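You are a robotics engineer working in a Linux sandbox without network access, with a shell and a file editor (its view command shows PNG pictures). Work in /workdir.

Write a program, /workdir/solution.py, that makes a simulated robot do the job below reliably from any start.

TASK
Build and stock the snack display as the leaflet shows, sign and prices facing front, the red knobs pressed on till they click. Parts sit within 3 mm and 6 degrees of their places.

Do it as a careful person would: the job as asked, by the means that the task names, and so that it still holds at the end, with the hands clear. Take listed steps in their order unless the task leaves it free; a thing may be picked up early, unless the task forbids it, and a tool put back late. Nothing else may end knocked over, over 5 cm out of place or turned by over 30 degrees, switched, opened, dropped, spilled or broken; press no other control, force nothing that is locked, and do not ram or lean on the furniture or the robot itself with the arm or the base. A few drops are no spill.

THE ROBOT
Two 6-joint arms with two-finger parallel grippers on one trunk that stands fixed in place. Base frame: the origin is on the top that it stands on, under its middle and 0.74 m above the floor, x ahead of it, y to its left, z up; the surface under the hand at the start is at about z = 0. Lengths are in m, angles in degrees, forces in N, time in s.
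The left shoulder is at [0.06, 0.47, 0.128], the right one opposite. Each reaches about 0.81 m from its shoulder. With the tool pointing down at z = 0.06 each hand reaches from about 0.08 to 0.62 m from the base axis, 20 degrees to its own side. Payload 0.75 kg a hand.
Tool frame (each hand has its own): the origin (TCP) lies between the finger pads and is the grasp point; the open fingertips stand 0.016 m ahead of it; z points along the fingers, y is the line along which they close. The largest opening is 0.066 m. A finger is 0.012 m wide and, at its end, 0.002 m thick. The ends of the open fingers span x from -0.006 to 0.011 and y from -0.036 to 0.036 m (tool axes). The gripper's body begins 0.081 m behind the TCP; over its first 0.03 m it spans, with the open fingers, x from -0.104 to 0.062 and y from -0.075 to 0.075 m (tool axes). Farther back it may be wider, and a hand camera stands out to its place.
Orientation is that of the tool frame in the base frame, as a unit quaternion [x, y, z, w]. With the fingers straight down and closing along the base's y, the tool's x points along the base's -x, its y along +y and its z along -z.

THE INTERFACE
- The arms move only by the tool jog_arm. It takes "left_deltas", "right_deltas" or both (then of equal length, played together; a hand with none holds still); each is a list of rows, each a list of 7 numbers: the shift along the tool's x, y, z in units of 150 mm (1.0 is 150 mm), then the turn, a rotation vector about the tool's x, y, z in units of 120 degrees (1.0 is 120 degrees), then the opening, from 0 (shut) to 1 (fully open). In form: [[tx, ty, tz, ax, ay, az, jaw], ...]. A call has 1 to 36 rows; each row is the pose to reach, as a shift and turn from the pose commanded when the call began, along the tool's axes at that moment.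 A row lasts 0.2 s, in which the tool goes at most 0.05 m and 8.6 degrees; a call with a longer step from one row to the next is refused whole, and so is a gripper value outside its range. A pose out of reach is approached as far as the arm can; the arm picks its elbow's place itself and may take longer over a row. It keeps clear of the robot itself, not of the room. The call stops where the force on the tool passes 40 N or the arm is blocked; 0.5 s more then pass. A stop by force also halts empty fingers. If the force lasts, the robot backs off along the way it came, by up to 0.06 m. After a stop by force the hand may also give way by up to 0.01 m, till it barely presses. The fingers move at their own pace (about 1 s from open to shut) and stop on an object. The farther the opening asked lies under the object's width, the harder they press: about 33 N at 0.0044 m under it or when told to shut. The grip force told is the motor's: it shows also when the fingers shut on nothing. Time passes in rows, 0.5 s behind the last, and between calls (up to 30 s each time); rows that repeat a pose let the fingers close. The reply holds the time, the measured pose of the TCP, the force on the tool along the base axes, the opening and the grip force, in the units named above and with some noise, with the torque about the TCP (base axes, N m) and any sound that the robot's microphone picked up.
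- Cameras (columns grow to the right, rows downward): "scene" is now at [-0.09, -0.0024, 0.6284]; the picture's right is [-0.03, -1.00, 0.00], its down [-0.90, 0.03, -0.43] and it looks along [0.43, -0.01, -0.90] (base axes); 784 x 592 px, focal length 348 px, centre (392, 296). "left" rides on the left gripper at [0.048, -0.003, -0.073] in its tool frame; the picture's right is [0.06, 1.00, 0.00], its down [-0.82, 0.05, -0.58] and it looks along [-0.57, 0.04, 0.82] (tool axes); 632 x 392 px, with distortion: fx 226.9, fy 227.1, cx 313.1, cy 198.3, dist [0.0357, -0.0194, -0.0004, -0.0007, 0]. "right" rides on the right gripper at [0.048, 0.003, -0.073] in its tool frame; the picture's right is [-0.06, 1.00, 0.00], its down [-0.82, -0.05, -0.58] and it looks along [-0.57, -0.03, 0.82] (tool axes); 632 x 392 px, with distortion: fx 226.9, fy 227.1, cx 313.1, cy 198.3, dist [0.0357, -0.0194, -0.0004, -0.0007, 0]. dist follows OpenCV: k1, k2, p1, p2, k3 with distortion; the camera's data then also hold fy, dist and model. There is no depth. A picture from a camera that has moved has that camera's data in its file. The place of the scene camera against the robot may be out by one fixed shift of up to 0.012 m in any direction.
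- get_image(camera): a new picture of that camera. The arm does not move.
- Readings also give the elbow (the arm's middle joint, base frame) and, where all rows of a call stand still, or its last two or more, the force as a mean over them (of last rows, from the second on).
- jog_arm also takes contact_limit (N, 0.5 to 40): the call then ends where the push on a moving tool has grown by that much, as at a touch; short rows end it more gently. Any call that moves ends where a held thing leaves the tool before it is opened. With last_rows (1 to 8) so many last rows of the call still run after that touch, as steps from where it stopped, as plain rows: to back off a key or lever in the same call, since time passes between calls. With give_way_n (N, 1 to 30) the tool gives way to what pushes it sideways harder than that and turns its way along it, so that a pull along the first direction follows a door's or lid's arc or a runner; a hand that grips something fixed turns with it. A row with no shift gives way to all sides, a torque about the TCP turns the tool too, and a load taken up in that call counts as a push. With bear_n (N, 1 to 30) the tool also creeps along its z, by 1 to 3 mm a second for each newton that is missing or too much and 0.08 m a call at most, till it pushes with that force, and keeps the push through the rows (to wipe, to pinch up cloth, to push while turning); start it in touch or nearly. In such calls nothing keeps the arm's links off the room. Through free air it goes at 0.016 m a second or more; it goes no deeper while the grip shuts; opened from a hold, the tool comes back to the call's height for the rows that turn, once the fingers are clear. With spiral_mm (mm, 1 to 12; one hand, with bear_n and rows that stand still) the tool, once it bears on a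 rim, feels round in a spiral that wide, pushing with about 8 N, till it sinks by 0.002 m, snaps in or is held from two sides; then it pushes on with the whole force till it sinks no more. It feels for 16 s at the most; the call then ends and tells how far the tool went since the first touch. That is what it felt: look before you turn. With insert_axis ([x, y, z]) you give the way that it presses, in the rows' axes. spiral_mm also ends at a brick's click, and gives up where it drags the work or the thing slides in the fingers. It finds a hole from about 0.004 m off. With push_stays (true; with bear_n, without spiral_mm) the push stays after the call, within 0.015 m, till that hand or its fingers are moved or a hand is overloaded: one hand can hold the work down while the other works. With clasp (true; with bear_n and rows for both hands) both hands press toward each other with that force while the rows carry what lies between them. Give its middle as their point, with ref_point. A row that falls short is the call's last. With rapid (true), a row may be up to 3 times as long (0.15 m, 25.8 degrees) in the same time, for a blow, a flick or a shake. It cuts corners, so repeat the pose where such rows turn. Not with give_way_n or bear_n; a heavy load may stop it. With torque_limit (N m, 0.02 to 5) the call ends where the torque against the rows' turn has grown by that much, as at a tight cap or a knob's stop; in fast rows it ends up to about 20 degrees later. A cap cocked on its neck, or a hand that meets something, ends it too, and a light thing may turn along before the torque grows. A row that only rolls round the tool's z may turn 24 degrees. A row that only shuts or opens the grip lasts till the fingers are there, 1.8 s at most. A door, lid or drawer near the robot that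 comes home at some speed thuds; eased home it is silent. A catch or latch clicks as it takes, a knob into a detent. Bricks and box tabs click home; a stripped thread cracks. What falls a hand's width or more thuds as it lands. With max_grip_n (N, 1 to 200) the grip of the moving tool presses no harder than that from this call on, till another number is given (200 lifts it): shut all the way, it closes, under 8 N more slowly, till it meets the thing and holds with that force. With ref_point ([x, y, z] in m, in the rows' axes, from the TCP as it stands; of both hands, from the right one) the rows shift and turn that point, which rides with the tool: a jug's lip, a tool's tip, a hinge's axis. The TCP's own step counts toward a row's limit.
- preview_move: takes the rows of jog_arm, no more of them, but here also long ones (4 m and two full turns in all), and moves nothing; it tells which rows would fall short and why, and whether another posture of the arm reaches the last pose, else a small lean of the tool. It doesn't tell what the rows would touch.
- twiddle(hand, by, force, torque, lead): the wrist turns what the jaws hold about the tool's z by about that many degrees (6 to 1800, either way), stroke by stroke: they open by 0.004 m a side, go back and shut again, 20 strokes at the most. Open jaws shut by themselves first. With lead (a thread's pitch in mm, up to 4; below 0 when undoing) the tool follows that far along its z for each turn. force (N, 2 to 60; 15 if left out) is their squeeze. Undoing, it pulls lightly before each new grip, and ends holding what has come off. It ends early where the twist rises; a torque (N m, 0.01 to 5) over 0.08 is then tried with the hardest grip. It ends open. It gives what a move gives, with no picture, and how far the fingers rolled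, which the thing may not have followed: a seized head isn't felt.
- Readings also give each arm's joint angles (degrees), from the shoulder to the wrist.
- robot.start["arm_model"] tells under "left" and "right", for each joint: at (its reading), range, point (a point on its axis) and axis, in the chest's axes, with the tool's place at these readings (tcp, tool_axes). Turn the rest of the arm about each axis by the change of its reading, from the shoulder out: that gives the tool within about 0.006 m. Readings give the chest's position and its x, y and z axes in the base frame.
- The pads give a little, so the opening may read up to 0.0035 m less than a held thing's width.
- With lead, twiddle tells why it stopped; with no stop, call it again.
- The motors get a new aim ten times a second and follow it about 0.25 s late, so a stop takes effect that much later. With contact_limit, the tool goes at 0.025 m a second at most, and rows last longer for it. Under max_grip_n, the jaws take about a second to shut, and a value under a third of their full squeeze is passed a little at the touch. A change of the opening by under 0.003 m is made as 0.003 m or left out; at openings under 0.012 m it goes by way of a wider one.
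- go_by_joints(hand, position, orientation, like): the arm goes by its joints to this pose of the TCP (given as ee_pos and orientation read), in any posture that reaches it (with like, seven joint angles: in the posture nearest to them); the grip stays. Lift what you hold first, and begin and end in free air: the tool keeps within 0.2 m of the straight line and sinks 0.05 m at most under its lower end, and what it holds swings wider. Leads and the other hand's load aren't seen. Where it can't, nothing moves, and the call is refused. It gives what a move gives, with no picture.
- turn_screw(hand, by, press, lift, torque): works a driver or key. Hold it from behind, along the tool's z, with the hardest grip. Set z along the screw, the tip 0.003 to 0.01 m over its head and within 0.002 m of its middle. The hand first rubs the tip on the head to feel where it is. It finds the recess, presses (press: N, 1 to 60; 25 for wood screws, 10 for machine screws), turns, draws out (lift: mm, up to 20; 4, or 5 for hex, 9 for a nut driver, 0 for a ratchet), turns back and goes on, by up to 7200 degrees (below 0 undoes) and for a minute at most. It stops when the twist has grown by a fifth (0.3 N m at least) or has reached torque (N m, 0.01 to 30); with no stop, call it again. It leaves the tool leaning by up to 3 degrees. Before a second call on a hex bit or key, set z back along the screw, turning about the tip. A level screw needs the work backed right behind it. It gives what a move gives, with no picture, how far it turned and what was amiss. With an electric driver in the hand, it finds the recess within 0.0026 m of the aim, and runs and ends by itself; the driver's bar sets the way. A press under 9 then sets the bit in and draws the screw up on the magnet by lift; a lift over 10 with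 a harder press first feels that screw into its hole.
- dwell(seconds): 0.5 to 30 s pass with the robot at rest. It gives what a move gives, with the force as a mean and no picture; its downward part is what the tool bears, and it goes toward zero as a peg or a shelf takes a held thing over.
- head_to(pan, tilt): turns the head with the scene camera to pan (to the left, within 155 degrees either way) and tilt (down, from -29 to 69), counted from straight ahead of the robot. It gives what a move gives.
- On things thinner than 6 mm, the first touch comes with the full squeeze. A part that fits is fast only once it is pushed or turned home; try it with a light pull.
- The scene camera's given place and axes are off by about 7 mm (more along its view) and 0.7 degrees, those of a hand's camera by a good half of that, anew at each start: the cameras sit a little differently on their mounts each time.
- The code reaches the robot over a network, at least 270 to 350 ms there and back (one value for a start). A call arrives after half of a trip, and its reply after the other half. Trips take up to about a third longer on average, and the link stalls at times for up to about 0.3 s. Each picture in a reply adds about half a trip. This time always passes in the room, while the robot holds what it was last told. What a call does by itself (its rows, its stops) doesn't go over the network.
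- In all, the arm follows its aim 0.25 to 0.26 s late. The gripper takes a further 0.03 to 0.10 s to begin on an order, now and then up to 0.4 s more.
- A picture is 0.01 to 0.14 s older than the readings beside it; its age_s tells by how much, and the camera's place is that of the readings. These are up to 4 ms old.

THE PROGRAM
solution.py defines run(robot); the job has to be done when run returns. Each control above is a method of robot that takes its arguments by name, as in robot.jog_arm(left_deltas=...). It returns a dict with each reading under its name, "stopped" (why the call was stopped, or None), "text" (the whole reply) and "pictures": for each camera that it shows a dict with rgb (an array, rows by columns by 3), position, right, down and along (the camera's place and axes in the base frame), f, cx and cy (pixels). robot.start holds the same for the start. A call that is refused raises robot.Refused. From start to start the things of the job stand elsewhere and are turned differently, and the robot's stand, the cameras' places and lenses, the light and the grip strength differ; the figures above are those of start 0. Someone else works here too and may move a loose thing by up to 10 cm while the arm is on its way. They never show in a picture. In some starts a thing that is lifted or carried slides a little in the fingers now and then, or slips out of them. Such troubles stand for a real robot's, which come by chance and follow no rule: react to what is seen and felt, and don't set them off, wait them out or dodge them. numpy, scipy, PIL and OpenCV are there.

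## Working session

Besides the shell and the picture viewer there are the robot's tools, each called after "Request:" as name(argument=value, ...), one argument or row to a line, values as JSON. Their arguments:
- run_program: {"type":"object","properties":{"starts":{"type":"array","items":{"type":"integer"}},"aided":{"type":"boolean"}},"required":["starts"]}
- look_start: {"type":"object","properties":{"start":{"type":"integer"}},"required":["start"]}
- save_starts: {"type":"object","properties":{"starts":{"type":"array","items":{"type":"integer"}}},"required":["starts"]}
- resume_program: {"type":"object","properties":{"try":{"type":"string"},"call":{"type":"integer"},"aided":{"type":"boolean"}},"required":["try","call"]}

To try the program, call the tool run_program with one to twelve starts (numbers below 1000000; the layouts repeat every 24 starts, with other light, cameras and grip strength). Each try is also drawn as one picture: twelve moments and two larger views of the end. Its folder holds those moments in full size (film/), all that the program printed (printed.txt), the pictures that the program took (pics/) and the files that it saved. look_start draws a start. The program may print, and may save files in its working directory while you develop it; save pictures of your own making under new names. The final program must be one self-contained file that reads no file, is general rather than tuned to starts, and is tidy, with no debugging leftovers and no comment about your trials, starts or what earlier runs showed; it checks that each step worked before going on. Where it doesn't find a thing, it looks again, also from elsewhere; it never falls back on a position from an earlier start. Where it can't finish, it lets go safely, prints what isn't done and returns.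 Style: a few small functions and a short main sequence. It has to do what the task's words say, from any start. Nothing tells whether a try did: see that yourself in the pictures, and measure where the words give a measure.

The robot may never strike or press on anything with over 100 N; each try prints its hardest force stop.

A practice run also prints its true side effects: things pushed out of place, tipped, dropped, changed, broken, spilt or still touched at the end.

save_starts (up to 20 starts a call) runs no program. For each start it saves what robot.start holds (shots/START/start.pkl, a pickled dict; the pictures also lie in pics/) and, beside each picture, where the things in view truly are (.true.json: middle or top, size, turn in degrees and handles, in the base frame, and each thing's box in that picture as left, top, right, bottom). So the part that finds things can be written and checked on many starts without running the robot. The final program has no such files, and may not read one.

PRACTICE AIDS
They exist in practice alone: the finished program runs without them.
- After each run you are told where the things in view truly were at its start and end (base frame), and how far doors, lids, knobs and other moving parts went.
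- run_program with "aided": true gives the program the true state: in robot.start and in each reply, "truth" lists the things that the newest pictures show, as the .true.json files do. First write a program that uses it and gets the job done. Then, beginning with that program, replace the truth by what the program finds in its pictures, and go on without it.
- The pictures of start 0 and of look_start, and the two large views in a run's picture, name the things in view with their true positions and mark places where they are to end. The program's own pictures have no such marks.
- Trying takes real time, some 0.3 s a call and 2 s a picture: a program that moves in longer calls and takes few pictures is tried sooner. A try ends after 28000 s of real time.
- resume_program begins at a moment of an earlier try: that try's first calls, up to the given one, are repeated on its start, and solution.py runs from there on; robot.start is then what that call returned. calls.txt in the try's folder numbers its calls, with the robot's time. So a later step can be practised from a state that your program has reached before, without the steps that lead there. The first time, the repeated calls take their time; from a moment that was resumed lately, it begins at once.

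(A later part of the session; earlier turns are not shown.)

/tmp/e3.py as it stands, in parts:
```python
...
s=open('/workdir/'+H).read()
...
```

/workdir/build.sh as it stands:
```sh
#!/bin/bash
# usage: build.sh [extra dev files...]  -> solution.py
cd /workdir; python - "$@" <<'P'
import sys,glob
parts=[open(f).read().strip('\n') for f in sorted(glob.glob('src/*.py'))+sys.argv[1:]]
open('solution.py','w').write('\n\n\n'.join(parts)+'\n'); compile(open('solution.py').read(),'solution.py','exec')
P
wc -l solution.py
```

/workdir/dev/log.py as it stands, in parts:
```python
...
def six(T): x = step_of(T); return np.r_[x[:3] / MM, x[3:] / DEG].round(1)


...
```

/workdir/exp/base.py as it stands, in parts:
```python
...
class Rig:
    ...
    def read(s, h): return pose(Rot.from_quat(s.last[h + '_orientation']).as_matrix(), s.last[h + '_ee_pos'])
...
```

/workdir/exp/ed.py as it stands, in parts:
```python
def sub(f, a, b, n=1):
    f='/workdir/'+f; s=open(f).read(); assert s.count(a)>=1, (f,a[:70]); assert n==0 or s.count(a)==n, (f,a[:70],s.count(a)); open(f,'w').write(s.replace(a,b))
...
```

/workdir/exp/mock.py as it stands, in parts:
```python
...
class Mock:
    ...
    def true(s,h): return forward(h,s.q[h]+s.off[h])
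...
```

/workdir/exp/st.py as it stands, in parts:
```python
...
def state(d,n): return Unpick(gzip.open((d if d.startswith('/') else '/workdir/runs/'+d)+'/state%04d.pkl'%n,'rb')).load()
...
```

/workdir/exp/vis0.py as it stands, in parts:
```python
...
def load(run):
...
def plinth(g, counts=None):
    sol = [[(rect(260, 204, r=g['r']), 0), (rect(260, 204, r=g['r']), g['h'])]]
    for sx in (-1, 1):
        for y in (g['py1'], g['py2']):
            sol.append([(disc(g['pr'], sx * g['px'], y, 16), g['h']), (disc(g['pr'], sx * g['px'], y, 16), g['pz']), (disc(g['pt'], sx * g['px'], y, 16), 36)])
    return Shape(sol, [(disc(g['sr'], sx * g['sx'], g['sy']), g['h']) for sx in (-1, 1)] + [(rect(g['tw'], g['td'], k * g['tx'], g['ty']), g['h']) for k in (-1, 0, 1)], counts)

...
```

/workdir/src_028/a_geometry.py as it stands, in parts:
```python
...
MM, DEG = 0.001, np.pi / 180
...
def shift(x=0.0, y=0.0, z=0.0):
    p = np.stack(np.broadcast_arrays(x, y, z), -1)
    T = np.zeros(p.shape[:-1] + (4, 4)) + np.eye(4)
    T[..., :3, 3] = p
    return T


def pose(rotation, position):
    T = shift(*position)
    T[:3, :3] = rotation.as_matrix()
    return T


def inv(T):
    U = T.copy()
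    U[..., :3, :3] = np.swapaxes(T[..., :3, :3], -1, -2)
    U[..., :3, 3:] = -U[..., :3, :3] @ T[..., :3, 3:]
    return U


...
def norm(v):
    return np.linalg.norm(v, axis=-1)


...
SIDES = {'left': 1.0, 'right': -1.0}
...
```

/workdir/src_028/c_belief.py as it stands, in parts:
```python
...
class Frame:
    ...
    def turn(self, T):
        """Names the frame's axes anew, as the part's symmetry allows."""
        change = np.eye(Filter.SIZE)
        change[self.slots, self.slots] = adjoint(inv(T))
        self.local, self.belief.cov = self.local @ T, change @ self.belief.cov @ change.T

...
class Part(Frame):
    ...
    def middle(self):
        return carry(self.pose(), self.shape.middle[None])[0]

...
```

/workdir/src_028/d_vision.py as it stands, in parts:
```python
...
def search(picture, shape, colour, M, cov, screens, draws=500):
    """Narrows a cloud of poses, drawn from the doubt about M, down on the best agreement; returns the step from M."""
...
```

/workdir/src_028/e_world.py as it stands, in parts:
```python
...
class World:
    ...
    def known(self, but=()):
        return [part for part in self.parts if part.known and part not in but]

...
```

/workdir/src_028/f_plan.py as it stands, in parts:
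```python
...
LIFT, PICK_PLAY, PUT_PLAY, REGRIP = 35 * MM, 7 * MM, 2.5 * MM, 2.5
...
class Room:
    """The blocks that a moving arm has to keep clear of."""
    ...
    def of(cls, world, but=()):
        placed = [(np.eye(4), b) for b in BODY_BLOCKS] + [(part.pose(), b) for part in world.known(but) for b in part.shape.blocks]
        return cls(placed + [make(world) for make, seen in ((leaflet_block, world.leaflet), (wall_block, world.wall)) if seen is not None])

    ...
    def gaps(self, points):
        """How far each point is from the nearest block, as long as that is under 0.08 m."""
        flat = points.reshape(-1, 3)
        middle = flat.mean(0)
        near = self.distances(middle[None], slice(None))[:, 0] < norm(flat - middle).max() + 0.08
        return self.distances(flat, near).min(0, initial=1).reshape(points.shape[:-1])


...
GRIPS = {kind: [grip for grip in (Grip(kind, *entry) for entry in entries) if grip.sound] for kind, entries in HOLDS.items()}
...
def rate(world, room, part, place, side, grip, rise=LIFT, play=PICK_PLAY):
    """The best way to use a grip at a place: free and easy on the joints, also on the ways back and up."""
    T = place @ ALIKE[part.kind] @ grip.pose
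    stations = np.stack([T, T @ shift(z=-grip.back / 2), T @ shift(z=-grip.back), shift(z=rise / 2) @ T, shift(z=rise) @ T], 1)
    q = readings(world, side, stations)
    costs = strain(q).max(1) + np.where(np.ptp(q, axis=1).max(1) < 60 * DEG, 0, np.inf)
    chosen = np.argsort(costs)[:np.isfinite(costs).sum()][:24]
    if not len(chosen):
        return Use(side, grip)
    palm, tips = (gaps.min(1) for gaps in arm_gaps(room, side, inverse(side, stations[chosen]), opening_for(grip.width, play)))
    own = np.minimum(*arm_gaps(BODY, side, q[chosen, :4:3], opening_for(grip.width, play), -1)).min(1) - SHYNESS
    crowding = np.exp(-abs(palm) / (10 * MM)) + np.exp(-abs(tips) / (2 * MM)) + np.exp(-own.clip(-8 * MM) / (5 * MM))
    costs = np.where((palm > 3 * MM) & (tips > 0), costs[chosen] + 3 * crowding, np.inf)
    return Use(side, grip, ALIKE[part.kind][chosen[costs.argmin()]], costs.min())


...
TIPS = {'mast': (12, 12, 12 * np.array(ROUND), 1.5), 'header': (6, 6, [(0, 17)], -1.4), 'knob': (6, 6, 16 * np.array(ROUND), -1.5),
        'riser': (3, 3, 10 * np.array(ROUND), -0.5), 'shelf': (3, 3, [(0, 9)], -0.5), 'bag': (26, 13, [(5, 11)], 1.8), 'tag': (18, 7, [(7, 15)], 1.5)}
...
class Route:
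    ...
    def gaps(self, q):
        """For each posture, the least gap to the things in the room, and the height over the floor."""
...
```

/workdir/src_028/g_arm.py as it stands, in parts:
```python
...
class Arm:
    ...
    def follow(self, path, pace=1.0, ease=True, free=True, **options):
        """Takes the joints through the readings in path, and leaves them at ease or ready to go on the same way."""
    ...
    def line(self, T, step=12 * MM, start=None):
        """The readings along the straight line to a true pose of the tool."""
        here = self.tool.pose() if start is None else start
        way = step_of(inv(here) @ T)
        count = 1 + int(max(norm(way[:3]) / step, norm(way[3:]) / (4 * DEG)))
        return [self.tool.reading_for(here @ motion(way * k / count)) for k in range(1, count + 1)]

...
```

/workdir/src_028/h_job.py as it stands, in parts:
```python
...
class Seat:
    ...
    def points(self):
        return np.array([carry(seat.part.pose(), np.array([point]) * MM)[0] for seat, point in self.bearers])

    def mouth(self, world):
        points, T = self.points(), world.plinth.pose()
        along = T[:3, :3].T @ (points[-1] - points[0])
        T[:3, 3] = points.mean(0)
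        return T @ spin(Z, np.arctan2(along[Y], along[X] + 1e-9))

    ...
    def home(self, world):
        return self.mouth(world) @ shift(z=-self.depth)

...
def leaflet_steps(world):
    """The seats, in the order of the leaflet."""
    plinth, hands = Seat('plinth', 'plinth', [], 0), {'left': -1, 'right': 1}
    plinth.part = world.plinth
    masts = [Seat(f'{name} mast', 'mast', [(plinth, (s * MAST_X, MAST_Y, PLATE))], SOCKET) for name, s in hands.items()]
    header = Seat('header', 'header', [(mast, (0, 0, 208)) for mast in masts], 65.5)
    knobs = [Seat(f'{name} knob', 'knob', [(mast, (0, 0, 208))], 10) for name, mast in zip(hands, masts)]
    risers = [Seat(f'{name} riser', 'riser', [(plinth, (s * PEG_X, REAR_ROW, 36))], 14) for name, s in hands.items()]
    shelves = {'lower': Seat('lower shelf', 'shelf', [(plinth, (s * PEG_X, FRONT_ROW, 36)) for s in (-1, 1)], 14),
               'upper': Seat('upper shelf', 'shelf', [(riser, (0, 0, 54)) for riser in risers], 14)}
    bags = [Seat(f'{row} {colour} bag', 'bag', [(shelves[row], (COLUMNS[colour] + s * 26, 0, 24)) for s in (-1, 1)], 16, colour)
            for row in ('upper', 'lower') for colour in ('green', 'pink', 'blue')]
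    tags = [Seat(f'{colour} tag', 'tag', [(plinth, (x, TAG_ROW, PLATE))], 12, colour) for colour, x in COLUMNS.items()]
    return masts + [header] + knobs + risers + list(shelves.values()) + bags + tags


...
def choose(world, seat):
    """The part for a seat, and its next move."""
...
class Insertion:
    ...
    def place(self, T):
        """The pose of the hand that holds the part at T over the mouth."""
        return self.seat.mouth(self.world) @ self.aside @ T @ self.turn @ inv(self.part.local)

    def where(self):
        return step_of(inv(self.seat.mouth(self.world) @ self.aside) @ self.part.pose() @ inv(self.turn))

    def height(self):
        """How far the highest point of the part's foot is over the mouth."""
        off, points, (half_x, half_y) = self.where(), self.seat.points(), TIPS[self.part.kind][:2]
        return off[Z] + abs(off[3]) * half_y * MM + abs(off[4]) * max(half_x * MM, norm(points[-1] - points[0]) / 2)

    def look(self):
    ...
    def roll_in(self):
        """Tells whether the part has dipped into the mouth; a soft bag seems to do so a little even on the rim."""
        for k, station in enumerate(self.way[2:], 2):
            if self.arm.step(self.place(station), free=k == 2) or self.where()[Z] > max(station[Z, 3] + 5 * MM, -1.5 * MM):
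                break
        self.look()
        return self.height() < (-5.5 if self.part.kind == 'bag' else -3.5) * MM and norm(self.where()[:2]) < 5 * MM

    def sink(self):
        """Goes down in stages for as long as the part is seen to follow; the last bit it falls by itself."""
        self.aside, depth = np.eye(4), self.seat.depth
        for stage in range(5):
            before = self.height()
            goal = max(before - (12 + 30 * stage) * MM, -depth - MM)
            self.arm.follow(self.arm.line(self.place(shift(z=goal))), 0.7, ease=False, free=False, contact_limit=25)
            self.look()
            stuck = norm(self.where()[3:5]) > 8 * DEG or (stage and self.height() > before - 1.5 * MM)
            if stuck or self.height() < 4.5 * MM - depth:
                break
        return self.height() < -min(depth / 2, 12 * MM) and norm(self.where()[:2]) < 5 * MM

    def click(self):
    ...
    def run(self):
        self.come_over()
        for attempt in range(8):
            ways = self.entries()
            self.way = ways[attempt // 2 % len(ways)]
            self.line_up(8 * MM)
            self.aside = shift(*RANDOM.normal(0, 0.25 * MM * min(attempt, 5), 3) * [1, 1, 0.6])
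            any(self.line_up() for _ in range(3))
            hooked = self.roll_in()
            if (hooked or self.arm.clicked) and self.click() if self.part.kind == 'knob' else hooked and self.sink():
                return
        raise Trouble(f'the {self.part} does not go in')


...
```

```bash
cd /workdir; python - <<'E'
import glob,re,collections
rows=collections.defaultdict(list)
for f in sorted(glob.glob('runs/02[278]_*/log.txt')):
    L=open(f).read().split('\n')
    for i,l in enumerate(L):
        if ' look ' in l and not L[i-1].endswith('glance') and 'detect' not in L[i-1]:
            for m in re.finditer(r'(\w+):NOW*\(e([\d.]+) p([\d.]+) s(\d+) n(\d+)',l):
                if float(m[2])<0.35: rows[f[5:16]].append((int(l.split()[0]),m[1],m[2],m[3],m[5]))
for k,v in rows.items():
    print(k,len(v),' '.join('%d:%s e%s p%s n%s;'%x for x in v[:5]))
E
```

```text
022_start37 1 478:knob e0.19 p0.28 n39;
022_start38 1 704:pink_bag e0.33 p0.36 n106;
022_start39 2 578:green_bag e0.30 p0.56 n115; 582:green_bag e0.28 p0.65 n116;
022_start41 1 380:knob e0.24 p0.30 n47;
022_start42 50 212:mast e0.22 p0.08 n147; 239:mast e0.34 p0.52 n114; 243:mast e0.31 p0.56 n114; 322:mast e0.26 p0.73 n123; 325:mast e0.26 p0.56 n98;
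022_start43 2 166:knob e0.01 p0.00 n77; 171:knob e0.00 p0.00 n32;
022_start44 1 177:knob e0.00 p0.00 n81;
022_start46 4 468:pink_bag e0.31 p0.39 n117; 510:pink_bag e0.34 p0.94 n81; 568:green_bag e0.31 p0.82 n85; 570:green_bag e0.31 p0.88 n83;
027_start48 2 138:knob e0.00 p0.00 n86; 143:knob e0.00 p0.00 n38;
027_start49 1 558:shelf e0.23 p0.60 n608;
027_start50 4 509:header e0.10 p0.26 n120; 735:pink_bag e0.33 p0.57 n90; 746:pink_bag e0.27 p0.57 n145; 752:pink_bag e0.23 p0.41 n91;
027_start51 4 219:knob e0.02 p0.00 n83; 224:knob e0.02 p0.00 n34; 511:pink_bag e0.27 p0.38 n81; 742:pink_bag e0.33 p0.00 n28;
027_start52 1 441:green_bag e0.12 p0.33 n121;
027_start53 54 244:shelf e0.00 p0.00 n680; 339:header e0.14 p0.00 n86; 351:header e0.11 p0.27 n120; 351:knob e0.00 p0.00 n59; 393:header e0.06 p0.26 n161;
027_start55 2 145:header e0.23 p0.10 n104; 206:riser e0.01 p0.00 n89;
027_start56 8 35:pink_tag e0.14 p0.52 n62; 372:knob e0.28 p0.29 n68; 374:knob e0.30 p0.32 n66; 376:knob e0.29 p0.36 n67; 384:knob e0.27 p0.27 n63;
027_start57 2 363:header e0.32 p0.00 n120; 372:header e0.34 p0.41 n118;
027_start58 2 501:knob e0.02 p0.40 n65; 511:green_bag e0.21 p0.35 n178;
027_start59 2 30:green_tag e0.26 p0.53 n59; 35:green_tag e0.22 p0.51 n62;
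028_start60 1 61:mast e0.15 p0.14 n194;
028_start61 29 873:green_bag e0.18 p0.17 n88; 879:green_bag e0.23 p0.00 n183; 882:green_bag e0.07 p0.00 n98; 887:green_bag e0.07 p0.00 n96; 890:green_bag e0.04 p0.02 n94;
028_start62 5 529:green_bag e0.15 p0.75 n66; 532:green_bag e0.23 p0.89 n93; 626:green_bag e0.21 p0.72 n68; 628:green_bag e0.14 p0.55 n50; 652:green_bag e0.10 p0.11 n75;
028_start64 3 205:knob e0.01 p0.00 n67; 210:knob e0.00 p0.00 n35; 212:knob e0.00 p0.00 n38;
028_start66 2 324:shelf e0.02 p0.15 n734; 463:shelf e0.26 p0.67 n82;
028_start67 35 154:mast e0.22 p0.41 n97; 154:mast e0.09 p0.11 n79; 161:mast e0.34 p0.34 n102; 167:mast e0.06 p0.00 n69; 220:mast e0.28 p0.05 n86;
028_start69 4 158:mast e0.30 p0.84 n63; 433:header e0.32 p0.31 n123; 433:knob e0.26 p0.40 n47; 702:knob e0.17 p0.26 n35;
028_start70 1 622:green_bag e0.30 p0.62 n80;
028_start71 3 181:header e0.32 p0.19 n101; 344:mast e0.16 p0.16 n69; 430:knob e0.30 p0.44 n74;
```

```bash
cd /workdir; python - <<'E'
import glob,re,collections,numpy as np
rows=collections.defaultdict(list)
for f in sorted(glob.glob('runs/02[278]_*/log.txt')):
    L=open(f).read().split('\n'); kind=None; last=None
    for i,l in enumerate(L):
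        if '=====' in l: kind=l.split()[-1]
        m=re.search(r'probed \[(.*?)\] F.*(rolled|sunk) (True|False)',l)
        if m:
            v=[float(x) for x in m[1].split(',')]
            if m[2]=='rolled': last=v
            else: rows[kind,m[3]].append((last[2],last[4],v[2],v[4],f[5:16]))
for k in sorted(rows):
    if k[0] in('header','shelf'):
        a=np.array([r[:4] for r in rows[k]])
        if k[1]=='False' : print(k,rows[k])
        else: print(k,len(a),'roll z',np.sort(a[:,0])[[0,1,len(a)//2,-3,-2,-1]],'roll ty',np.sort(abs(a[:,1]))[-6:],'sunk z',np.sort(a[:,2])[[0,1,len(a)//2,-3,-2,-1]],'ty',np.sort(abs(a[:,3]))[-6:])
print({k:len(v) for k,v in rows.items()})
E
python - <<'E'
import json,glob
for f in glob.glob('/workdir/shots/0/pics/*scene.true.json'):
    d=json.load(open(f)); 
    for t in (d if isinstance(d,list) else d.get('things',d)): print(str(t)[:170]) if any(k in str(t) for k in ('header','mast','sign')) else 0
E
cat exp/wide.py | head -40
```

```text
('header', 'False') [(-8.8, -1.4, -13.0, -3.9, '028_start67')]
('header', 'True') 37 roll z [-11.7 -11.1  -8.8  -7.4  -7.3  -7.1] roll ty [0.4 0.4 0.5 0.5 0.5 0.5] sunk z [-71.6 -68.9 -67.2 -65.2 -64.8 -64.6] ty [0.5 0.6 0.7 1.  1.  1.4]
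('shelf', 'False') [(-7.1, -0.2, -7.6, -0.3, '027_start54')]
('shelf', 'True') 68 roll z [-13.  -11.3  -9.   -7.   -6.7  -6.2] roll ty [0.5 0.5 0.5 0.6 0.6 0.6] sunk z [-13.8 -13.8 -13.2 -11.1 -10.1  -9.9] ty [0.3 0.3 0.4 0.4 0.6 0.6]
{('mast', 'True'): 72, ('header', 'True'): 37, ('riser', 'True'): 68, ('shelf', 'True'): 68, ('bag', 'True'): 199, ('tag', 'True'): 94, ('mast', 'False'): 7, ('bag', 'False'): 9, ('tag', 'False'): 3, ('riser', 'False'): 2, ('shelf', 'False'): 1, ('header', 'False'): 1}
{'name': 'sign mast', 'centre': [0.423, -0.231, 0.104], 'size': [0.024, 0.024, 0.208], 'yaw': -82.0, 'tilt': 0, 'foot_top_z': [0.0, 0.208], 'box': [484, 133, 521, 216]}
{'name': 'sign mast', 'centre': [0.425, -0.349, 0.104], 'size': [0.024, 0.024, 0.208], 'yaw': -67.0, 'tilt': 0, 'foot_top_z': [0.0, 0.208], 'box': [534, 131, 583, 213]}
{'name': 'header sign', 'centre': [0.5, 0.264, 0.028], 'size': [0.218, 0.022, 0.055], 'yaw': 81.0, 'tilt': 0, 'foot_top_z': [0.0, 0.055], 'box': [231, 174, 320, 200]}
"""replays pre-grasp looks; shows where the loose-part excuse is taken"""
exec(open('/workdir/exp/st.py').read())
import sys,re
n_all=0
for run in sys.argv[1:]:
  for d in sorted(glob.glob('/workdir/runs/'+run+'*')):
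    F=[f for f in sorted(glob.glob(d+"/pics/*.png"),key=lambda f:int(f.split("/")[-1].split("_")[0])) if "/000_" not in f]
    log={int(l.split()[0]):l for l in open(d+'/log.txt') if '  look' in l}; H={}
    for f,wf in zip(F,sorted(glob.glob(d+'/w*.pkl'))):
        n=int(wf[-8:-4]); name=f[:-4].split('_')[-1]; h=H.setdefault(name,[]); L=log.get(n,'')
        m=re.search(r'look (\S+):(ok|NO)W*\(e([\d.]+)',L)
        if name=='scene' or not m or m[1]=='plinth' or float(m[3])>.76:
            if len(h)<12: balance(cv2.resize(cv2.imread(f)[:,:,::-1].astype('f4'),None,fx=.25,fy=.25,interpolation=cv2.INTER_AREA),h)
            continue
        w,data,cam,subj=Unpick(gzip.open(wf,'rb')).load()
        if len(subj)!=1 or subj[0].parent: continue
        cam.gains=h; a=subj[0]; p=Picture(dict(data,rgb=cv2.imread(f)[:,:,::-1].copy()),cam); n_all+=1
        fits=[]; f0=World.fit
        def ff(self,p,a): fits.append(f0(self,p,a)); return fits[-1]
        World.fit=ff; r=w.thorough_fit(p,a); World.fit=f0
        if len(fits)==3 and r is fits[2]: print(d[-11:],n,a,[round(x.edges,2) for x in fits],'s %.0f'%r.surprise,'n',r.count,six(motion(r.step)),'vs',six(motion(max(fits[:2],key=lambda x:x.merit).step)),flush=True)
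print(n_all)
```

```bash
cd /workdir; sed -n '67,192p' src/d_vision.py; cat exp/lying.py; cat exp/ed.py
```

```text
class View:
    """What a camera can show."""

    def __init__(self, data, camera):
        self.camera, self.focal, self.centre = camera, data['f'], np.array([data['cx'], data['cy']])
        self.size, self.covered = np.array(data['rgb'].shape[1::-1]), np.zeros(data['rgb'].shape[:2], np.uint8)

    def project(self, points):
        return self.centre + self.focal * points[..., :2] / np.maximum(points[..., 2:], 0.01)

    def shows(self, pixels, border=5):
        inside = np.all((pixels > border) & (pixels < self.size - 1 - border), -1)
        column, row = np.moveaxis(np.where(inside[..., None], pixels, 0).round().astype(int), -1, 0)
        return inside & (self.covered[row, column] == 0)


class Picture(View):
    """An undistorted picture, balanced so that the table has its usual colour."""

    def __init__(self, data, camera):
        super().__init__(data, camera)
        rgb, self.cache = data['rgb'], {}
        if 'dist' in data:
            lens, plain = (np.array([[self.focal, 0, data['cx']], [0, fy, data['cy']], [0, 0, 1]]) for fy in (data['fy'], self.focal))
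            maps = cv2.initUndistortRectifyMap(lens, np.array(data['dist']), None, plain, rgb.shape[1::-1], cv2.CV_32FC1)
            rgb = cv2.remap(rgb, *maps, cv2.INTER_CUBIC, borderMode=cv2.BORDER_REPLICATE)
        rgb = cv2.GaussianBlur(rgb.astype(np.float32), (0, 0), 0.7)
        small = cv2.resize(rgb, None, fx=0.25, fy=0.25, interpolation=cv2.INTER_AREA)
        gain = balance(small, camera.gains)
        self.rgb = rgb * gain
        hue, chroma, light = hue_chroma_light(cv2.GaussianBlur(self.rgb, (0, 0), 0.7))
        drift = cv2.resize(table_hue(small * gain), tuple(self.size)) - TABLE_HUE
        self.colours = hue - drift * (abs(hue - 60) < 30), chroma, light
        ray = unit(TABLE_RGB)
        self.vivid = 2 * self.rgb - (self.rgb @ ray)[..., None] * ray

    def tint(self, colour):
        """How much each pixel looks like the colour."""
        if colour not in self.cache:
            self.cache[colour] = np.prod([ramp(v, *r) for v, r in zip(self.colours, TINTS[colour])], 0).astype(np.float32)
        return self.cache[colour]

    def softened(self, colour, scale):
        if (colour, scale) not in self.cache:
            self.cache[colour, scale] = cv2.GaussianBlur(np.dstack([self.vivid, self.tint(colour)]), (0, 0), 0.5 * scale)
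        return self.cache[colour, scale]


def contrast(a, b):
    """Colour difference, as it would be in good light."""
    return norm(a - b) * 200 / (70 + (a + b).sum(-1) / 6)


def behind(planes, eye, points, margin):
    """Which points a convex solid, grown by margin, hides from the eye."""
    slope = (points - eye) @ planes[:, :3].T + 1e-12
    share = (planes[:, 3] + margin - planes[:, :3] @ eye) / slope
    return np.where(slope < 0, share, 0).max(1).clip(0) < np.where(slope > 0, share, 1).min(1).clip(None, 1)


class Outline:
    """The points of a shape's edges that a picture can show, with their pixels and outward normals."""

    def __init__(self, picture, shape, M, screens=(), gap=3.0):
        eye = inv(M)[:3, 3]
        facing = (shape.normals * (eye - shape.points)[:, None]).sum(-1) > 0
        rim = facing[:, 0] != facing[:, 1]
        k = np.nonzero(rim | (facing.all(1) & shape.sharp))[0]
        seen = carry(M, shape.points[k])
        along = picture.project(seen + shape.steps[k] @ M[:3, :3].T) - picture.project(seen)
        walked = np.floor(np.cumsum(np.minimum(norm(along) / gap, 1)))
        keep = (np.diff(walked, prepend=0) > 0) & (seen[:, Z] > 0.02)
        k, seen, along = k[keep], seen[keep], along[keep]
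        keep = np.ones(len(k), bool)
        for planes in shape.planes:
            keep &= ~behind(planes, eye, shape.points[k], -0.2 * MM)
        self.whole = max(keep.sum(), 1)
        keep &= picture.shows(picture.project(seen))
        for planes, N, margin in screens:
            keep[keep] = ~behind(planes, N[:3, 3], carry(N, seen[keep]), margin)
        k, seen, along = k[keep], seen[keep], along[keep]
        self.points, self.pixels, self.outer = shape.points[k], picture.project(seen), rim[k] & shape.painted[k]
        across = unit(along)[:, ::-1] * [1, -1]
        outward = picture.project(seen + MM * shape.normals[k].sum(1) @ M[:3, :3].T) - self.pixels
        self.normals = across * np.where((across * outward).sum(1) < 0, -1, 1)[:, None]
        ray = np.c_[self.normals, -(self.normals * seen[:, :2]).sum(1) / seen[:, Z]] * picture.focal / seen[:, 2:] @ M[:3, :3]
        self.slopes = np.c_[ray, np.cross(self.points, ray)]
        if not shape.turns:
            self.slopes[:, 5] = 0

    def __len__(self):
        return len(self.points)


def agreement(picture, colour, outline, poses, scale):
    """For each pose, how well the outline lies on edges that have the part's colour inside."""
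    pixels = picture.project(carry(poses, outline.points))
    inner, outer = (lookup(picture.softened(colour, scale), pixels + s * (scale + 0.4) * outline.normals) for s in (-1, 1))
    edge = contrast(inner[..., :3], outer[..., :3])
    edge /= edge + 30
    marks = np.where(outline.outer, edge * (0.3 + 0.7 * inner[..., 3]) + 0.6 * (inner[..., 3] - outer[..., 3]), 0.8 * edge)
    return np.where(picture.shows(pixels, 2), marks, 0.25).mean(-1)


def search(picture, shape, colour, M, cov, screens, draws=500):
    """Narrows a cloud of poses, drawn from the doubt about M, down on the best agreement; returns the step from M."""
    values, vectors = np.linalg.eigh(cov)
    root = vectors * np.sqrt(values.clip(0))
    mean, spread = np.zeros(6), np.eye(6) * 2.0
    for _ in range(7):
        outline = Outline(picture, shape, M @ motion(root @ mean), screens, 4.0)
        if len(outline) < 8:
            break
        scatter = np.median(norm(outline.slopes @ root @ np.linalg.cholesky(spread)))
        if scatter < 0.6:
            break
        cloud = RANDOM.multivariate_normal(mean, spread, draws, method='cholesky')
        thickness = picture.focal * 2 * np.median(shape.blocks[:, 3:5].min(1)) / norm(carry(M, outline.points)).mean()
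        scale = int(2 ** np.clip(np.round(np.log2(min(scatter / 2.5, thickness / 4))), 0, 3))
        marks = agreement(picture, colour, outline, M @ motion(cloud @ root.T), scale) - 0.004 * (cloud ** 2).sum(1)
        best = cloud[np.argsort(-marks)[:draws // 25]]
        weights = np.linspace(1, 0.1, len(best)) ** 2
        mean = np.average(best, 0, weights)
        spread = 1.3 * np.cov(best.T, aweights=weights) + 0.06 * spread
    return root @ mean

"""can fallen parts be taken and stood up?"""
exec(open('/workdir/exp/st.py').read())
w,st=world_of(0); w.plinth.stand(shift(.5,-.3),1,1); rng=np.random.default_rng(0)
for kind in sys.argv[1:] or list(RESTING)[1:]:
    a=next(a for a in w.parts if a.kind==kind)
    for R in RESTING[kind][1:]:
        out=[]
        for k in range(10):
            a.stand(shift(rng.uniform(.15,.45),rng.uniform(-.1,.3))@spin(Z,k*36*DEG)@lay(a.shape,R),1,1)
            takes=sorted(ways_to_take(w,Room.of(w,[a]),a),key=lambda t:t.cost); takes=[t for t in takes if np.isfinite(t.cost)]
            try:
                m=plan_rest(w,a,takes[:14]); G=m.grip.pose; out.append('w%d/%d(%.0f)'%(m.grip.width/MM,np.arctan2(G[2,0],-G[2,2])/DEG,m.cost))
            except Trouble: out.append('-%d'%len(takes))
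        print(kind,R[2,:3].round(1),*out,flush=True)
    a.known=False
def sub(f, a, b, n=1):
    f='/workdir/'+f; s=open(f).read(); assert s.count(a)>=1, (f,a[:70]); assert n==0 or s.count(a)==n, (f,a[:70],s.count(a)); open(f,'w').write(s.replace(a,b))
A,B,C,V,W,F,G,H=['src/'+n+'.py' for n in 'a_geometry b_parts c_belief d_vision e_world f_plan g_arm h_job'.split()]
```

```bash
cd /workdir; python - <<'E'
import glob,re,collections,numpy as np
rows=collections.defaultdict(list)
for f in sorted(glob.glob('runs/02[278]_*/log.txt')):
    L=open(f).read().split('\n'); cur=None
    for i,l in enumerate(L):
        if '=====' in l: seat=l.split('===== ')[1]
        if 'pick ' in l: grip=re.sub(r' cost.*','',l.split('] ')[-1]) if ' to ' not in l else grip
        if ' insert [' in l: cur=dict(n=0,ns=[],tip=abs(float(l.split('[')[1].split()[3])))
        if cur and 'rolled' in l:
            cur['n']+=1; m=re.search(r'shelf:\w+\(.*? n(\d+)',L[i-2]); cur['ns'].append(int(m[1]) if m else 0)
        if cur and ('leave;' in l or 'TROUBLE' in l):
            if 'bag' in seat and cur['ns']: rows[seat.split()[0],'blind' if np.median(cur['ns'])<60 else 'half' if np.median(cur['ns'])<200 else 'seen','flat' if cur['tip']<5 else 'tipped'].append((cur['n'],grip.split(' ',1)[1]))
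            cur=None
for k in sorted(rows): print(k,len(rows[k]),sorted(r[0] for r in rows[k])[-12:],'mean %.1f'%np.mean([r[0] for r in rows[k]]),collections.Counter(r[1] for r in rows[k]).most_common(3))
E
```

```text
('lower', 'blind', 'flat') 6 [1, 1, 1, 3, 5, 6] mean 2.8 [('w52@0,76 lean-20', 6)]
('lower', 'half', 'tipped') 4 [1, 1, 1, 2] mean 1.2 [('w3@-6,86 lean-30', 3), ('w3@-7,85 lean-40', 1)]
('lower', 'seen', 'flat') 1 [1] mean 1.0 [('w52@0,76 lean-20', 1)]
('lower', 'seen', 'tipped') 89 [2, 3, 3, 4, 4, 4, 5, 5, 5, 5, 6, 8] mean 1.5 [('w52@0,75 lean-30', 30), ('w52@0,76 lean10', 19), ('w52@0,61 lean-20', 12)]
('upper', 'half', 'tipped') 5 [1, 1, 1, 2, 6] mean 2.2 [('w52@0,74 lean-40', 2), ('w52@0,73 lean-50', 2), ('w52@0,75 lean-30', 1)]
('upper', 'seen', 'flat') 6 [1, 1, 1, 1, 1, 2] mean 1.2 [('w52@0,76 lean10', 4), ('w52@0,76 lean0', 2)]
('upper', 'seen', 'tipped') 93 [2, 2, 2, 2, 2, 2, 2, 3, 3, 4, 6, 8] mean 1.4 [('w52@0,75 lean-30', 41), ('w52@0,60 lean-30', 15), ('w52@0,74 lean-40', 13)]
```

```bash
cd /workdir; export OMP_NUM_THREADS=1; python - <<'E'
exec(open('/workdir/exp/ed.py').read())
sub(H,"for mast in masts], 65.5)","for mast in masts], 67)")
sub(H,'''    def height(self):
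        """How far the highest point of the part's foot is over the mouth."""
        off, points, (half_x, half_y) = self.where(), self.seat.points(), TIPS[self.part.kind][:2]
        return off[Z] + abs(off[3]) * half_y * MM + abs(off[4]) * max(half_x * MM, norm(points[-1] - points[0]) / 2)
''','''    def slant(self):
        """How much higher than its middle one end of a long part is."""
        return abs(self.where()[4]) * norm(np.ptp(self.seat.points(), axis=0)) / 2

    def height(self):
        """How far the highest point of the part's foot is over the mouth."""
        off, (half_x, half_y) = self.where(), TIPS[self.part.kind][:2]
        return off[Z] + abs(off[3]) * half_y * MM + max(abs(off[4]) * half_x * MM, self.slant())
''')
sub(H,'''else -3.5) * MM and norm(self.where()[:2]) < 5 * MM''','''else -3.5) * MM and norm(self.where()[:2]) < 5 * MM and self.slant() < 1.5 * MM''')
sub(H,'''            stuck = norm(self.where()[3:5]) > 8 * DEG or (stage and self.height() > before - 1.5 * MM)
''','''            stuck = norm(self.where()[3:5]) > 8 * DEG or self.slant() > 4 * MM or (stage and self.height() > before - 1.5 * MM)
''')
sub(H,'''        return self.height() < -min(depth / 2, 12 * MM) and norm(self.where()[:2]) < 5 * MM
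''','''        return self.height() < -min(depth / 2, 12 * MM) and norm(self.where()[:2]) < 5 * MM and self.slant() < 4 * MM

    def level(self):
        """A part that is in with one end only is wedged there, and would take its bearer along if it were lifted so."""
        if self.slant() > 1.5 * MM:
            self.arm.follow(self.arm.line(self.place(shift(z=self.height()))), 0.5, free=False)
''')
sub(H,'''else hooked and self.sink():
                return
''','''else hooked and self.sink():
                return
            self.level()
''')
sub(F,'''    costs = np.where((palm > 3 * MM) & (tips > 0), costs[chosen] + 3 * crowding, np.inf)
''','''    eyes, foot = (stations[chosen, -1] @ world.cameras[side].local)[:, None, :3, 3], place[:3, 3] + [0, 0, rise - 8 * MM]
    hidden = room.gaps(foot + (eyes - foot) * np.linspace(0.3, 0.9, 16)[:, None]).min(1) < 2 * MM
    costs = np.where((palm > 3 * MM) & (tips > 0), costs[chosen] + 3 * crowding + 2 * hidden, np.inf)
''')
E
./build.sh dev/log.py; cat > /tmp/k.py <<'E'
exec(open('/workdir/exp/st.py').read())
import re
def gripname(m):
    G = m.grip.pose; p = (G @ shift(x=2 * MM))[:3, 3] / MM
    return '%s w%d@%d,%d lean%d cost%.1f' % (m.side, m.grip.width / MM + .5, round(p[0]), round(p[2]), round(np.arctan2(G[2, 0], -G[2, 2]) / DEG), m.cost)
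for f in sorted(glob.glob('runs/02[78]_*/log.txt')):
    L=open(f).read().split('\n')
    for i,l in enumerate(L):
        if '=====' in l: seat=l.split('===== ')[1]; n=int(l.split()[0])
        if ' insert [-4.5  4.5  5.9' in l or ' insert [ 4.5  4.5  5.9' in l:
          if 'lower' in seat:
            job=state(f.split('/')[1],n); s=[s for s in job.seats if s.name==seat][0]; w=job.world; w.wall=getattr(w,'wall',None)
            part=next(filter(s.takes,w.known())); room=Room.of(w,[part])
            U=sorted([rate(w,room,part,s.home(w),side,g,24*MM,PUT_PLAY) for side in SIDES for g in GRIPS['bag']],key=lambda u:2*u.cost+.7*u.grip.cost)
            print(f[5:16],seat,(w.plinth.middle()/MM).round(),six(w.plinth.pose())[5],*['| '+gripname(u)+' eye %d'%((inv(s.home(w))@s.home(w)@u.turn@u.grip.pose@w.cameras[u.side].local)[1,3]/MM) for u in U[:4] if u.turn is not None])
E
python /tmp/k.py
```

```text
2283 solution.py
028_start61 lower green bag [346.  37.  18.] 171.4 | left w52@0,60 lean-30 cost0.0 eye -74 | left w52@0,49 lean-30 cost0.0 eye -74 | left w52@0,61 lean-20 cost0.1 eye -65 | left w52@0,50 lean-20 cost0.2 eye -65
028_start61 lower green bag [346.  37.  18.] 171.5 | left w52@0,60 lean-30 cost0.0 eye -74 | left w52@0,49 lean-30 cost0.0 eye -74 | left w52@0,61 lean-20 cost0.1 eye -65 | left w52@0,50 lean-20 cost0.2 eye -65
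028_start61 lower blue bag [346.  37.  18.] 171.5 | left w52@0,75 lean-30 cost0.8 eye -75 | left w52@0,76 lean-20 cost1.0 eye -66 | left w52@0,74 lean-40 cost0.8 eye -82 | left w52@0,73 lean-50 cost0.8 eye -86
028_start70 lower green bag [376.  13.  18.] 177.8 | left w52@0,60 lean-30 cost0.0 eye -81 | left w52@0,49 lean-30 cost0.0 eye -81 | left w52@0,61 lean-20 cost0.1 eye -72 | left w52@0,50 lean-20 cost0.2 eye -72
```

```bash
cd /workdir; export OMP_NUM_THREADS=1; cat >> exp/st.py <<'E'
def gripname(m):
    G = m.grip.pose; p = (G @ shift(x=2 * MM))[:3, 3] / MM
    return '%s w%d@%d,%d lean%d cost%.1f%s' % (m.side, m.grip.width / MM + .5, round(p[0]), round(p[2]), round(np.arctan2(G[2, 0], -G[2, 2]) / DEG), m.cost, '' if getattr(m,'spot',None) is None else ' to %s up %s' % (m.spot[:3, 3].round(3), m.spot[2,:3].round(1)))
E
cat > /tmp/k.py <<'E'
exec(open('/workdir/exp/st.py').read())
for run,n,seat in (('028_start61',685,'lower green bag'),('028_start61',791,'lower green bag'),('028_start61',913,'lower blue bag')):
    job=state(run,n); s=[s for s in job.seats if s.name==seat][0]; print(gripname(choose(job.world,s)[1]))
E
python /tmp/k.py; sed -n '1,19p' src/d_vision.py
```

```text
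right w52@0,60 lean-30 cost6.4 to [ 0.44 -0.39  0.  ] up [0. 0. 1.]
right w52@0,76 lean-20 cost5.7
right w52@0,76 lean-20 cost5.4
# ---------------------------------------------------------------- pictures, and the fit of an outline to them

TABLE_RGB, TABLE_HUE = np.array([178, 130, 85], np.float32), 51
# Each colour as ramps (rises from, to; falls from, to) over hue in degrees, chroma and log brightness.
ANY = (-1e4, -1e3, 1e3, 1e4)
TINTS = {
    'pink': ((-60, -45, -10, 0), (0.25, 0.5, 1.4, 1.7), ANY),
    'red': ((-12, -4, 18, 30), (0.65, 1.0, 8, 9), ANY),
    'yellow': ((60, 68, 92, 100), (0.6, 0.9, 8, 9), ANY),
    'green': ((100, 112, 155, 170), (0.25, 0.45, 8, 9), ANY),
    'blue': ((180, 195, 245, 260), (0.1, 0.3, 8, 9), ANY),
    'white': (ANY, (-2, -1, 0.16, 0.26), (4.65, 4.95, 8, 9)),
    'black': (ANY, (-2, -1, 0.16, 0.28), (0, 1, 4.8, 5.1)),
    'dark': (ANY, ANY, (0, 1, 4.3, 4.7)),
    'tan': ((54, 60, 78, 88), (0.18, 0.3, 0.75, 1.0), (4.0, 4.4, 8, 9)),
    'table': ((28, 38, 54, 59), (0.2, 0.3, 0.65, 0.8), (3.9, 4.3, 8, 9)),
}
```

```bash
cd /workdir; export OMP_NUM_THREADS=1; python - <<'E'
exec(open('/workdir/exp/ed.py').read())
sub(F,'''    eyes, foot = (stations[chosen, -1] @ world.cameras[side].local)[:, None, :3, 3], place[:3, 3] + [0, 0, rise - 8 * MM]
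    hidden = room.gaps(foot + (eyes - foot) * np.linspace(0.3, 0.9, 16)[:, None]).min(1) < 2 * MM
''','''    eyes, foot = (stations[chosen, ::3] @ world.cameras[side].local)[..., None, :3, 3], place[:3, 3] + [0, 0, rise - 8 * MM]
    hidden = np.mean(room.gaps(foot + (eyes - foot) * np.linspace(0.3, 0.9, 12)[:, None]).min(-1) < 3 * MM, 1)
''')
sub(F,"3 * crowding + 2 * hidden","3 * crowding + 3 * hidden")
sub(F,'''free and easy on the joints, also on the ways back and up."""''','''free and easy on the joints, also on the ways back and up, and with a view of the foot."""''')
E
./build.sh dev/log.py; python /tmp/k.py; cat exp/plan.py; cat exp/mock.py | head -70
```

```text
2283 solution.py
right w52@0,75 lean-30 cost6.9 to [0.13 0.12 0.  ] up [0. 0. 1.]
right w3@-7,85 lean-40 cost6.7 to [0.1  0.03 0.  ] up [0. 0. 1.]
right w52@0,76 lean-10 cost6.9
"""planning only: python exp/plan.py layouts..."""
exec(open('/workdir/exp/lib.py').read())
L=pickle.load(open('/workdir/exp/layouts.pkl','rb'))
def name(m): 
    G=m.grip.pose; p=(G@shift(x=2*MM))[:3,3]/MM; return '%s%d@%d,%d/%d'%(m.side[0].upper(),m.grip.width/MM+.5,round(p[0]),round(p[2]),np.arctan2(G[2,0],-G[2,2])/DEG+.5*np.sign(G[2,0]))
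for s in [int(a) for a in sys.argv[1:] if a!='-v']:
    w,st=world_of(s); t0=time.time()
    for a,T in zip(w.parts,L[s]['poses']): a.stand(T,1,1)
    p=w.picture('scene',st['pictures']['scene']); w.leaflet=p.project(carry(inv(p.camera.pose()),L[s]['leaf'])),L[s]['lean']
    w.wall=p.project(carry(inv(p.camera.pose()),np.array([[L[s]['leaf'][:,0].mean()+.18,0,0]])))[0]
    j=Job.__new__(Job); j.world=w; o=[]; n=0
    seats=leaflet_steps(w)
    for _ in range(8):
        f=foresee(w,seats)
        if not f: break
        o+=['STAGE %s %s(%.0f)'%(f[0],name(f[1]),f[1].cost)]; f[0].stand(f[1].spot,1,1)
    for seat in seats:
        e=''
        for _ in range(4):
            try: a,m=next_move(w,seat)
            except Trouble as t:
                e+=' !!'+str(t); a=[a for a in w.parts if a.kind==seat.kind and seat.colour in (None,a.colour) and not a.seated][0]; break
            e+=' '+('' if seat.takes(a) else '!CLEAR '+str(a))+name(m)+'(%.0f)'%m.cost
            if m.spot is None: break
            a.stand(m.spot,1,1); n+=1
        seat.fill(w,a); o+=[seat.kind[:3]+e] if '-v' in sys.argv or '!' in e or m.cost>7 or e.count('(')>2 else []
    print(s,'yaw %.0f'%(np.arctan2(w.plinth.pose()[1,0],w.plinth.pose()[0,0])/DEG),'%.0fs'%(time.time()-t0),'regrips',n,'; '.join(o),flush=True)
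"""python exp/mock.py LAYOUT [seed]: runs solution.py on a crude kinematic stand-in"""
import sys,pickle,os,time
exec(compile(open(os.environ.get('SOL','/workdir/solution.py')).read(),'solution.py','exec'))
np.set_printoptions(suppress=True,linewidth=200,precision=2)
RGB={'black':(70,70,72),'yellow':(225,185,20),'white':(235,235,230),'pink':(215,75,120),'green':(50,150,50),'blue':(35,85,175),'red':(190,25,22),'tan':(205,170,100)}
EV={k:[int(x) for x in os.environ.get(k.upper(),'').split()] for k in ('drop','move')}
class Mock:
    grabs=0
    class Refused(Exception): pass
    def __init__(s,n,seed=0):
        s.rng=r=np.random.default_rng(seed+n); L=pickle.load(open('/workdir/exp/layouts.pkl','rb'))[n]; st=pickle.load(open(f'/workdir/shots/{n}/start.pkl','rb'))
        s.T=[T.copy() for T in L['poses']]; s.leaf=L['leaf']; s.data=st['pictures']; s.t=0; s.calls=s.pics=0; s.warn=set(); s.shapes=[SHAPES[k] for k,_ in KIT]
        s.q={h:joints_in(st,h) for h in SIDES}; s.cmd={h:forward(h,s.q[h]) for h in SIDES}; s.w=dict.fromkeys(SIDES,0.066); s.held=dict.fromkeys(SIDES)
        s.off={h:r.normal(0,1.1*DEG,6) for h in SIDES}; s.h=np.array([0.15,.9,0.5,0.3,0.33,0.15])*DEG*r.uniform(.85,1.15,6)
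        s.nom={h:inv(s.cmd[h])@pose_of_picture(s.data[h]) for h in SIDES}; s.scene=pose_of_picture(s.data['scene'])
        s.err={c:motion(r.normal(0,[.002]*3+[.003]*3)*(2 if c=='scene' else 1)) for c in s.data}
        s.start=dict(s.reply(),pictures={c:s.render(c) for c in s.data})
    def true(s,h): return forward(h,s.q[h]+s.off[h])
    def reply(s,stopped=None):
        r=dict(stopped=stopped,text='',time=round(s.t,1))
        for h in SIDES:
            T=forward(h,s.q[h]); r.update({h+'_ee_pos':T[:3,3].round(4).tolist(),h+'_orientation':Rotation.from_matrix(T[:3,:3]).as_quat().round(3).tolist(),h+'_width':s.w[h],h+'_contact_force':[0,0,0],h+'_finger_force':0})
        return r
    def render(s,c):
        d=dict(s.data[c]); d.pop('dist',0); C0=s.scene if c=='scene' else forward(c,s.q[c])@s.nom[c]; C=(s.scene if c=='scene' else s.true(c)@s.nom[c])@s.err[c]; M=inv(C)
        d.update(position=C0[:3,3],right=C0[:3,0],down=C0[:3,1],along=C0[:3,2]); H,W=d['rgb'].shape[:2]; im=np.zeros((2*H,2*W,3),'u1')+np.array([178,130,85],'u1')
        def poly(P,col):
            P=carry(M,P); Q=[]
            for a,b in zip(P,np.roll(P,-1,0)):
                if a[2]>.01: Q.append(a)
                if (a[2]>.01)!=(b[2]>.01): Q.append(a+(b-a)*(.01-a[2])/(b[2]-a[2]))
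            if len(Q)>2: Q=np.array(Q); cv2.fillConvexPoly(im,(((d['f']*Q[:,:2]/Q[:,2:]+[d['cx'],d['cy']])*2+.5).clip(-9000,9000)*16).astype('i4'),[float(x) for x in col],8,4)
        a,b=s.leaf; n=np.cross([0,0,1],unit(b-a))*.13+[0,0,.27]; poly(np.array([a,b,b+n,a+n]),(230,230,228))
        items=[(k,T,S,RGB[KIT[k][1]]) for k,(T,S) in enumerate(zip(s.T,s.shapes))]; faces=[]
        if c!='scene': items.append((-1,s.true(c),fingers(s.w[c]),(30,30,32)))
        for k,T,S,col in items:
            eye=(inv(T)@C)[:3,3]; kind=KIT[k][0] if k>=0 else ''
            for j,(P,V) in enumerate(zip(S.planes,S.hulls)):
                dist=9 if kind=='plinth' and j==0 else 1+norm(carry(T,V.mean(0)[None])[0]-C[:3,3])-.3*T[2,3]+.1*(kind=='shelf')-(k<0)-1.5*(kind=='bag' and any(v and v[0]==k for v in s.held.values()))
                for p in P[P[:,:3]@eye>P[:,3]]:
                    v=V[abs(V@p[:3]-p[3])<3e-6]
                    if len(v)<3: continue
                    u=v-v.mean(0); v=v[np.argsort(np.arctan2(np.cross(u[0],u)@p[:3],u@u[0]))]
                    faces.append((dist,carry(T,v),np.array(RGB['tan'] if kind=='plinth' and j else col)*(.78+.22*(T[:3,:3]@p[:3])@[-.4,.3,.86])))
                if j==0:
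                    rims={'plinth':[(disc(12.5,x,78),22) for x in (-98,98)]+[(rect(37,15,x,-82),22) for x in (-66,0,66)],'shelf':[(disc(4.4,x),24) for x in (-108,108)]+[(rect(53,27,x),24) for x in (-66,0,66)]}.get(kind,[])
                    faces+=[(dist-1e-6,carry(T,np.c_[r,np.full(len(r),z)]*MM),np.array(col)*.55) for r,z in rims if eye[2]>z*MM]
                if (kind,j) in (('tag',0),('header',2)) and eye[1]<-.007:
                    x,y,z=(12,-7,(16,29)) if kind=='tag' else (50,-3,(36,47)); faces.append((dist-1e-6,carry(T,np.array([[-x,y,z[0]],[x,y,z[0]],[x,y,z[1]],[-x,y,z[1]]])*MM),(240,240,240) if kind=='tag' else (200,30,30)))
        for _,P,col in sorted(faces,key=lambda f:-f[0]): poly(P,col)
        d['rgb']=np.clip(cv2.GaussianBlur(cv2.resize(im,(W,H),interpolation=cv2.INTER_AREA),(0,0),.7)+s.rng.normal(0,2,(H,W,3)),0,255).astype('u1'); return d
    def get_image(s,camera): s.t+=.5; s.pics+=1; return dict(pictures={camera:s.render(camera)})
    def head_to(s,pan,tilt):
        s.scene=shift(-.08,0,.64)@spin(Z,pan*DEG)@pose(Rotation.from_matrix([[0,0,1],[-1,0,0],[0,-1,0]]),(0,0,0))@spin(X,-tilt*DEG); return s.reply()
    def preview_move(s,**k): return dict(text='every row is in reach',stopped=None)
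    def dwell(s,seconds): return s.reply()
    def free(s,k,R,r):
        room=Room([(np.eye(4),b) for b in BODY_BLOCKS]+[(T,b) for j,(T,S) in enumerate(zip(s.T,s.shapes)) if j!=k and T[2,3]<.005+.02*(k>0) for b in S.blocks])
        while True:
            T=shift(*s.T[k][:2,3]+s.rng.normal(0,r,2))@R
            if room.gaps(carry(T,s.shapes[k].outline)).min()>.01: return T
    def check(s,h):
        k=s.held[h] and s.held[h][0]; m,r=arm_balls(h,s.q[h]+s.off[h],s.w[h])
        for j,(T,S) in enumerate(zip(s.T,s.shapes)):
            if j!=k and norm(T[:3,3]-m[0])<.45:
                g=Room([(T,b) for b in S.blocks]).gaps(m)-r
                if g.min()<-.003 and not (KIT[j][0] in('shelf','bag') and g[PALM].min()>0 and norm((inv(T)@s.true(h))[1:2,3])<.016) and (j,k) not in s.warn: s.warn.add((j,k)); print('   MOCK:',s.calls+s.pics,'arm',h,'ball',g.argmin(),'hits',KIT[j],round(g.min()*1e3,1))
    def jog_arm(s,left_deltas=None,right_deltas=None,**o):
        h='left' if left_deltas else 'right'; rows=np.array(left_deltas or right_deltas); s.calls+=1; s.t+=.9+.2*len(rows)
        P=s.cmd[h]@motion(rows[:,:6]*([.15]*3+[120*DEG]*3)); D=step_of(inv(np.array([s.cmd[h],*P[:-1]]))@P)
```

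```bash
cd /workdir; python - <<'E'
import glob,re,collections,numpy as np
rows=collections.defaultdict(list)
for f in sorted(glob.glob('runs/02[278]_*/log.txt')):
    L=open(f).read().split('\n'); on=False
    for i,l in enumerate(L):
        if '=====' in l: kind=l.split()[-1]; on=False
        if 'leave;' in l: on=True
        if on and ' look ' in l:
            m=re.findall(kind+r':(\w+)(?:\(e([\d.]+).*? n(\d+))?',l); on=False
            m=[x for x in m if x[0].startswith('ok')] or m
            if m: rows[kind].append((int(m[0][2] or 0),m[0][0],m[0][1]))
for k in rows: print(k,len(rows[k]),' '.join('%d%s%s'%r for r in sorted(rows[k])[:12]))
E
```

```text
mast 72 173ok0.81 174ok0.77 174ok0.88 175ok0.86 176ok0.77 177ok0.79 177ok0.88 177ok0.91 178ok0.51 178ok0.80 178ok0.81 179ok0.80
header 37 186ok0.76 197ok0.74 199ok0.83 201ok0.66 206ok0.67 210okW0.67 214okW0.72 215ok0.80 218ok0.78 220ok0.82 223ok0.83 241ok0.84
riser 68 82ok0.81 86ok0.81 86ok0.85 87ok0.83 88ok0.84 90ok0.83 90ok0.85 91ok0.76 92ok0.79 92ok0.83 93ok0.80 93ok0.88
shelf 68 311ok0.83 394ok0.83 398ok0.87 400ok0.86 401ok0.82 405ok0.81 407ok0.81 411ok0.83 413ok0.79 413ok0.84 415ok0.78 437ok0.90
bag 198 34ok0.95 71ok0.90 97NO0.40 100ok0.84 108ok0.88 110ok0.74 110ok0.92 112ok0.73 112ok0.86 113ok0.79 113ok0.90 113ok0.91
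tag 94 65ok0.97 67ok0.90 68ok0.95 68ok0.95 68ok0.95 68ok0.97 69ok0.89 69ok0.89 69ok0.94 69ok0.96 70ok0.95 70ok0.95
```

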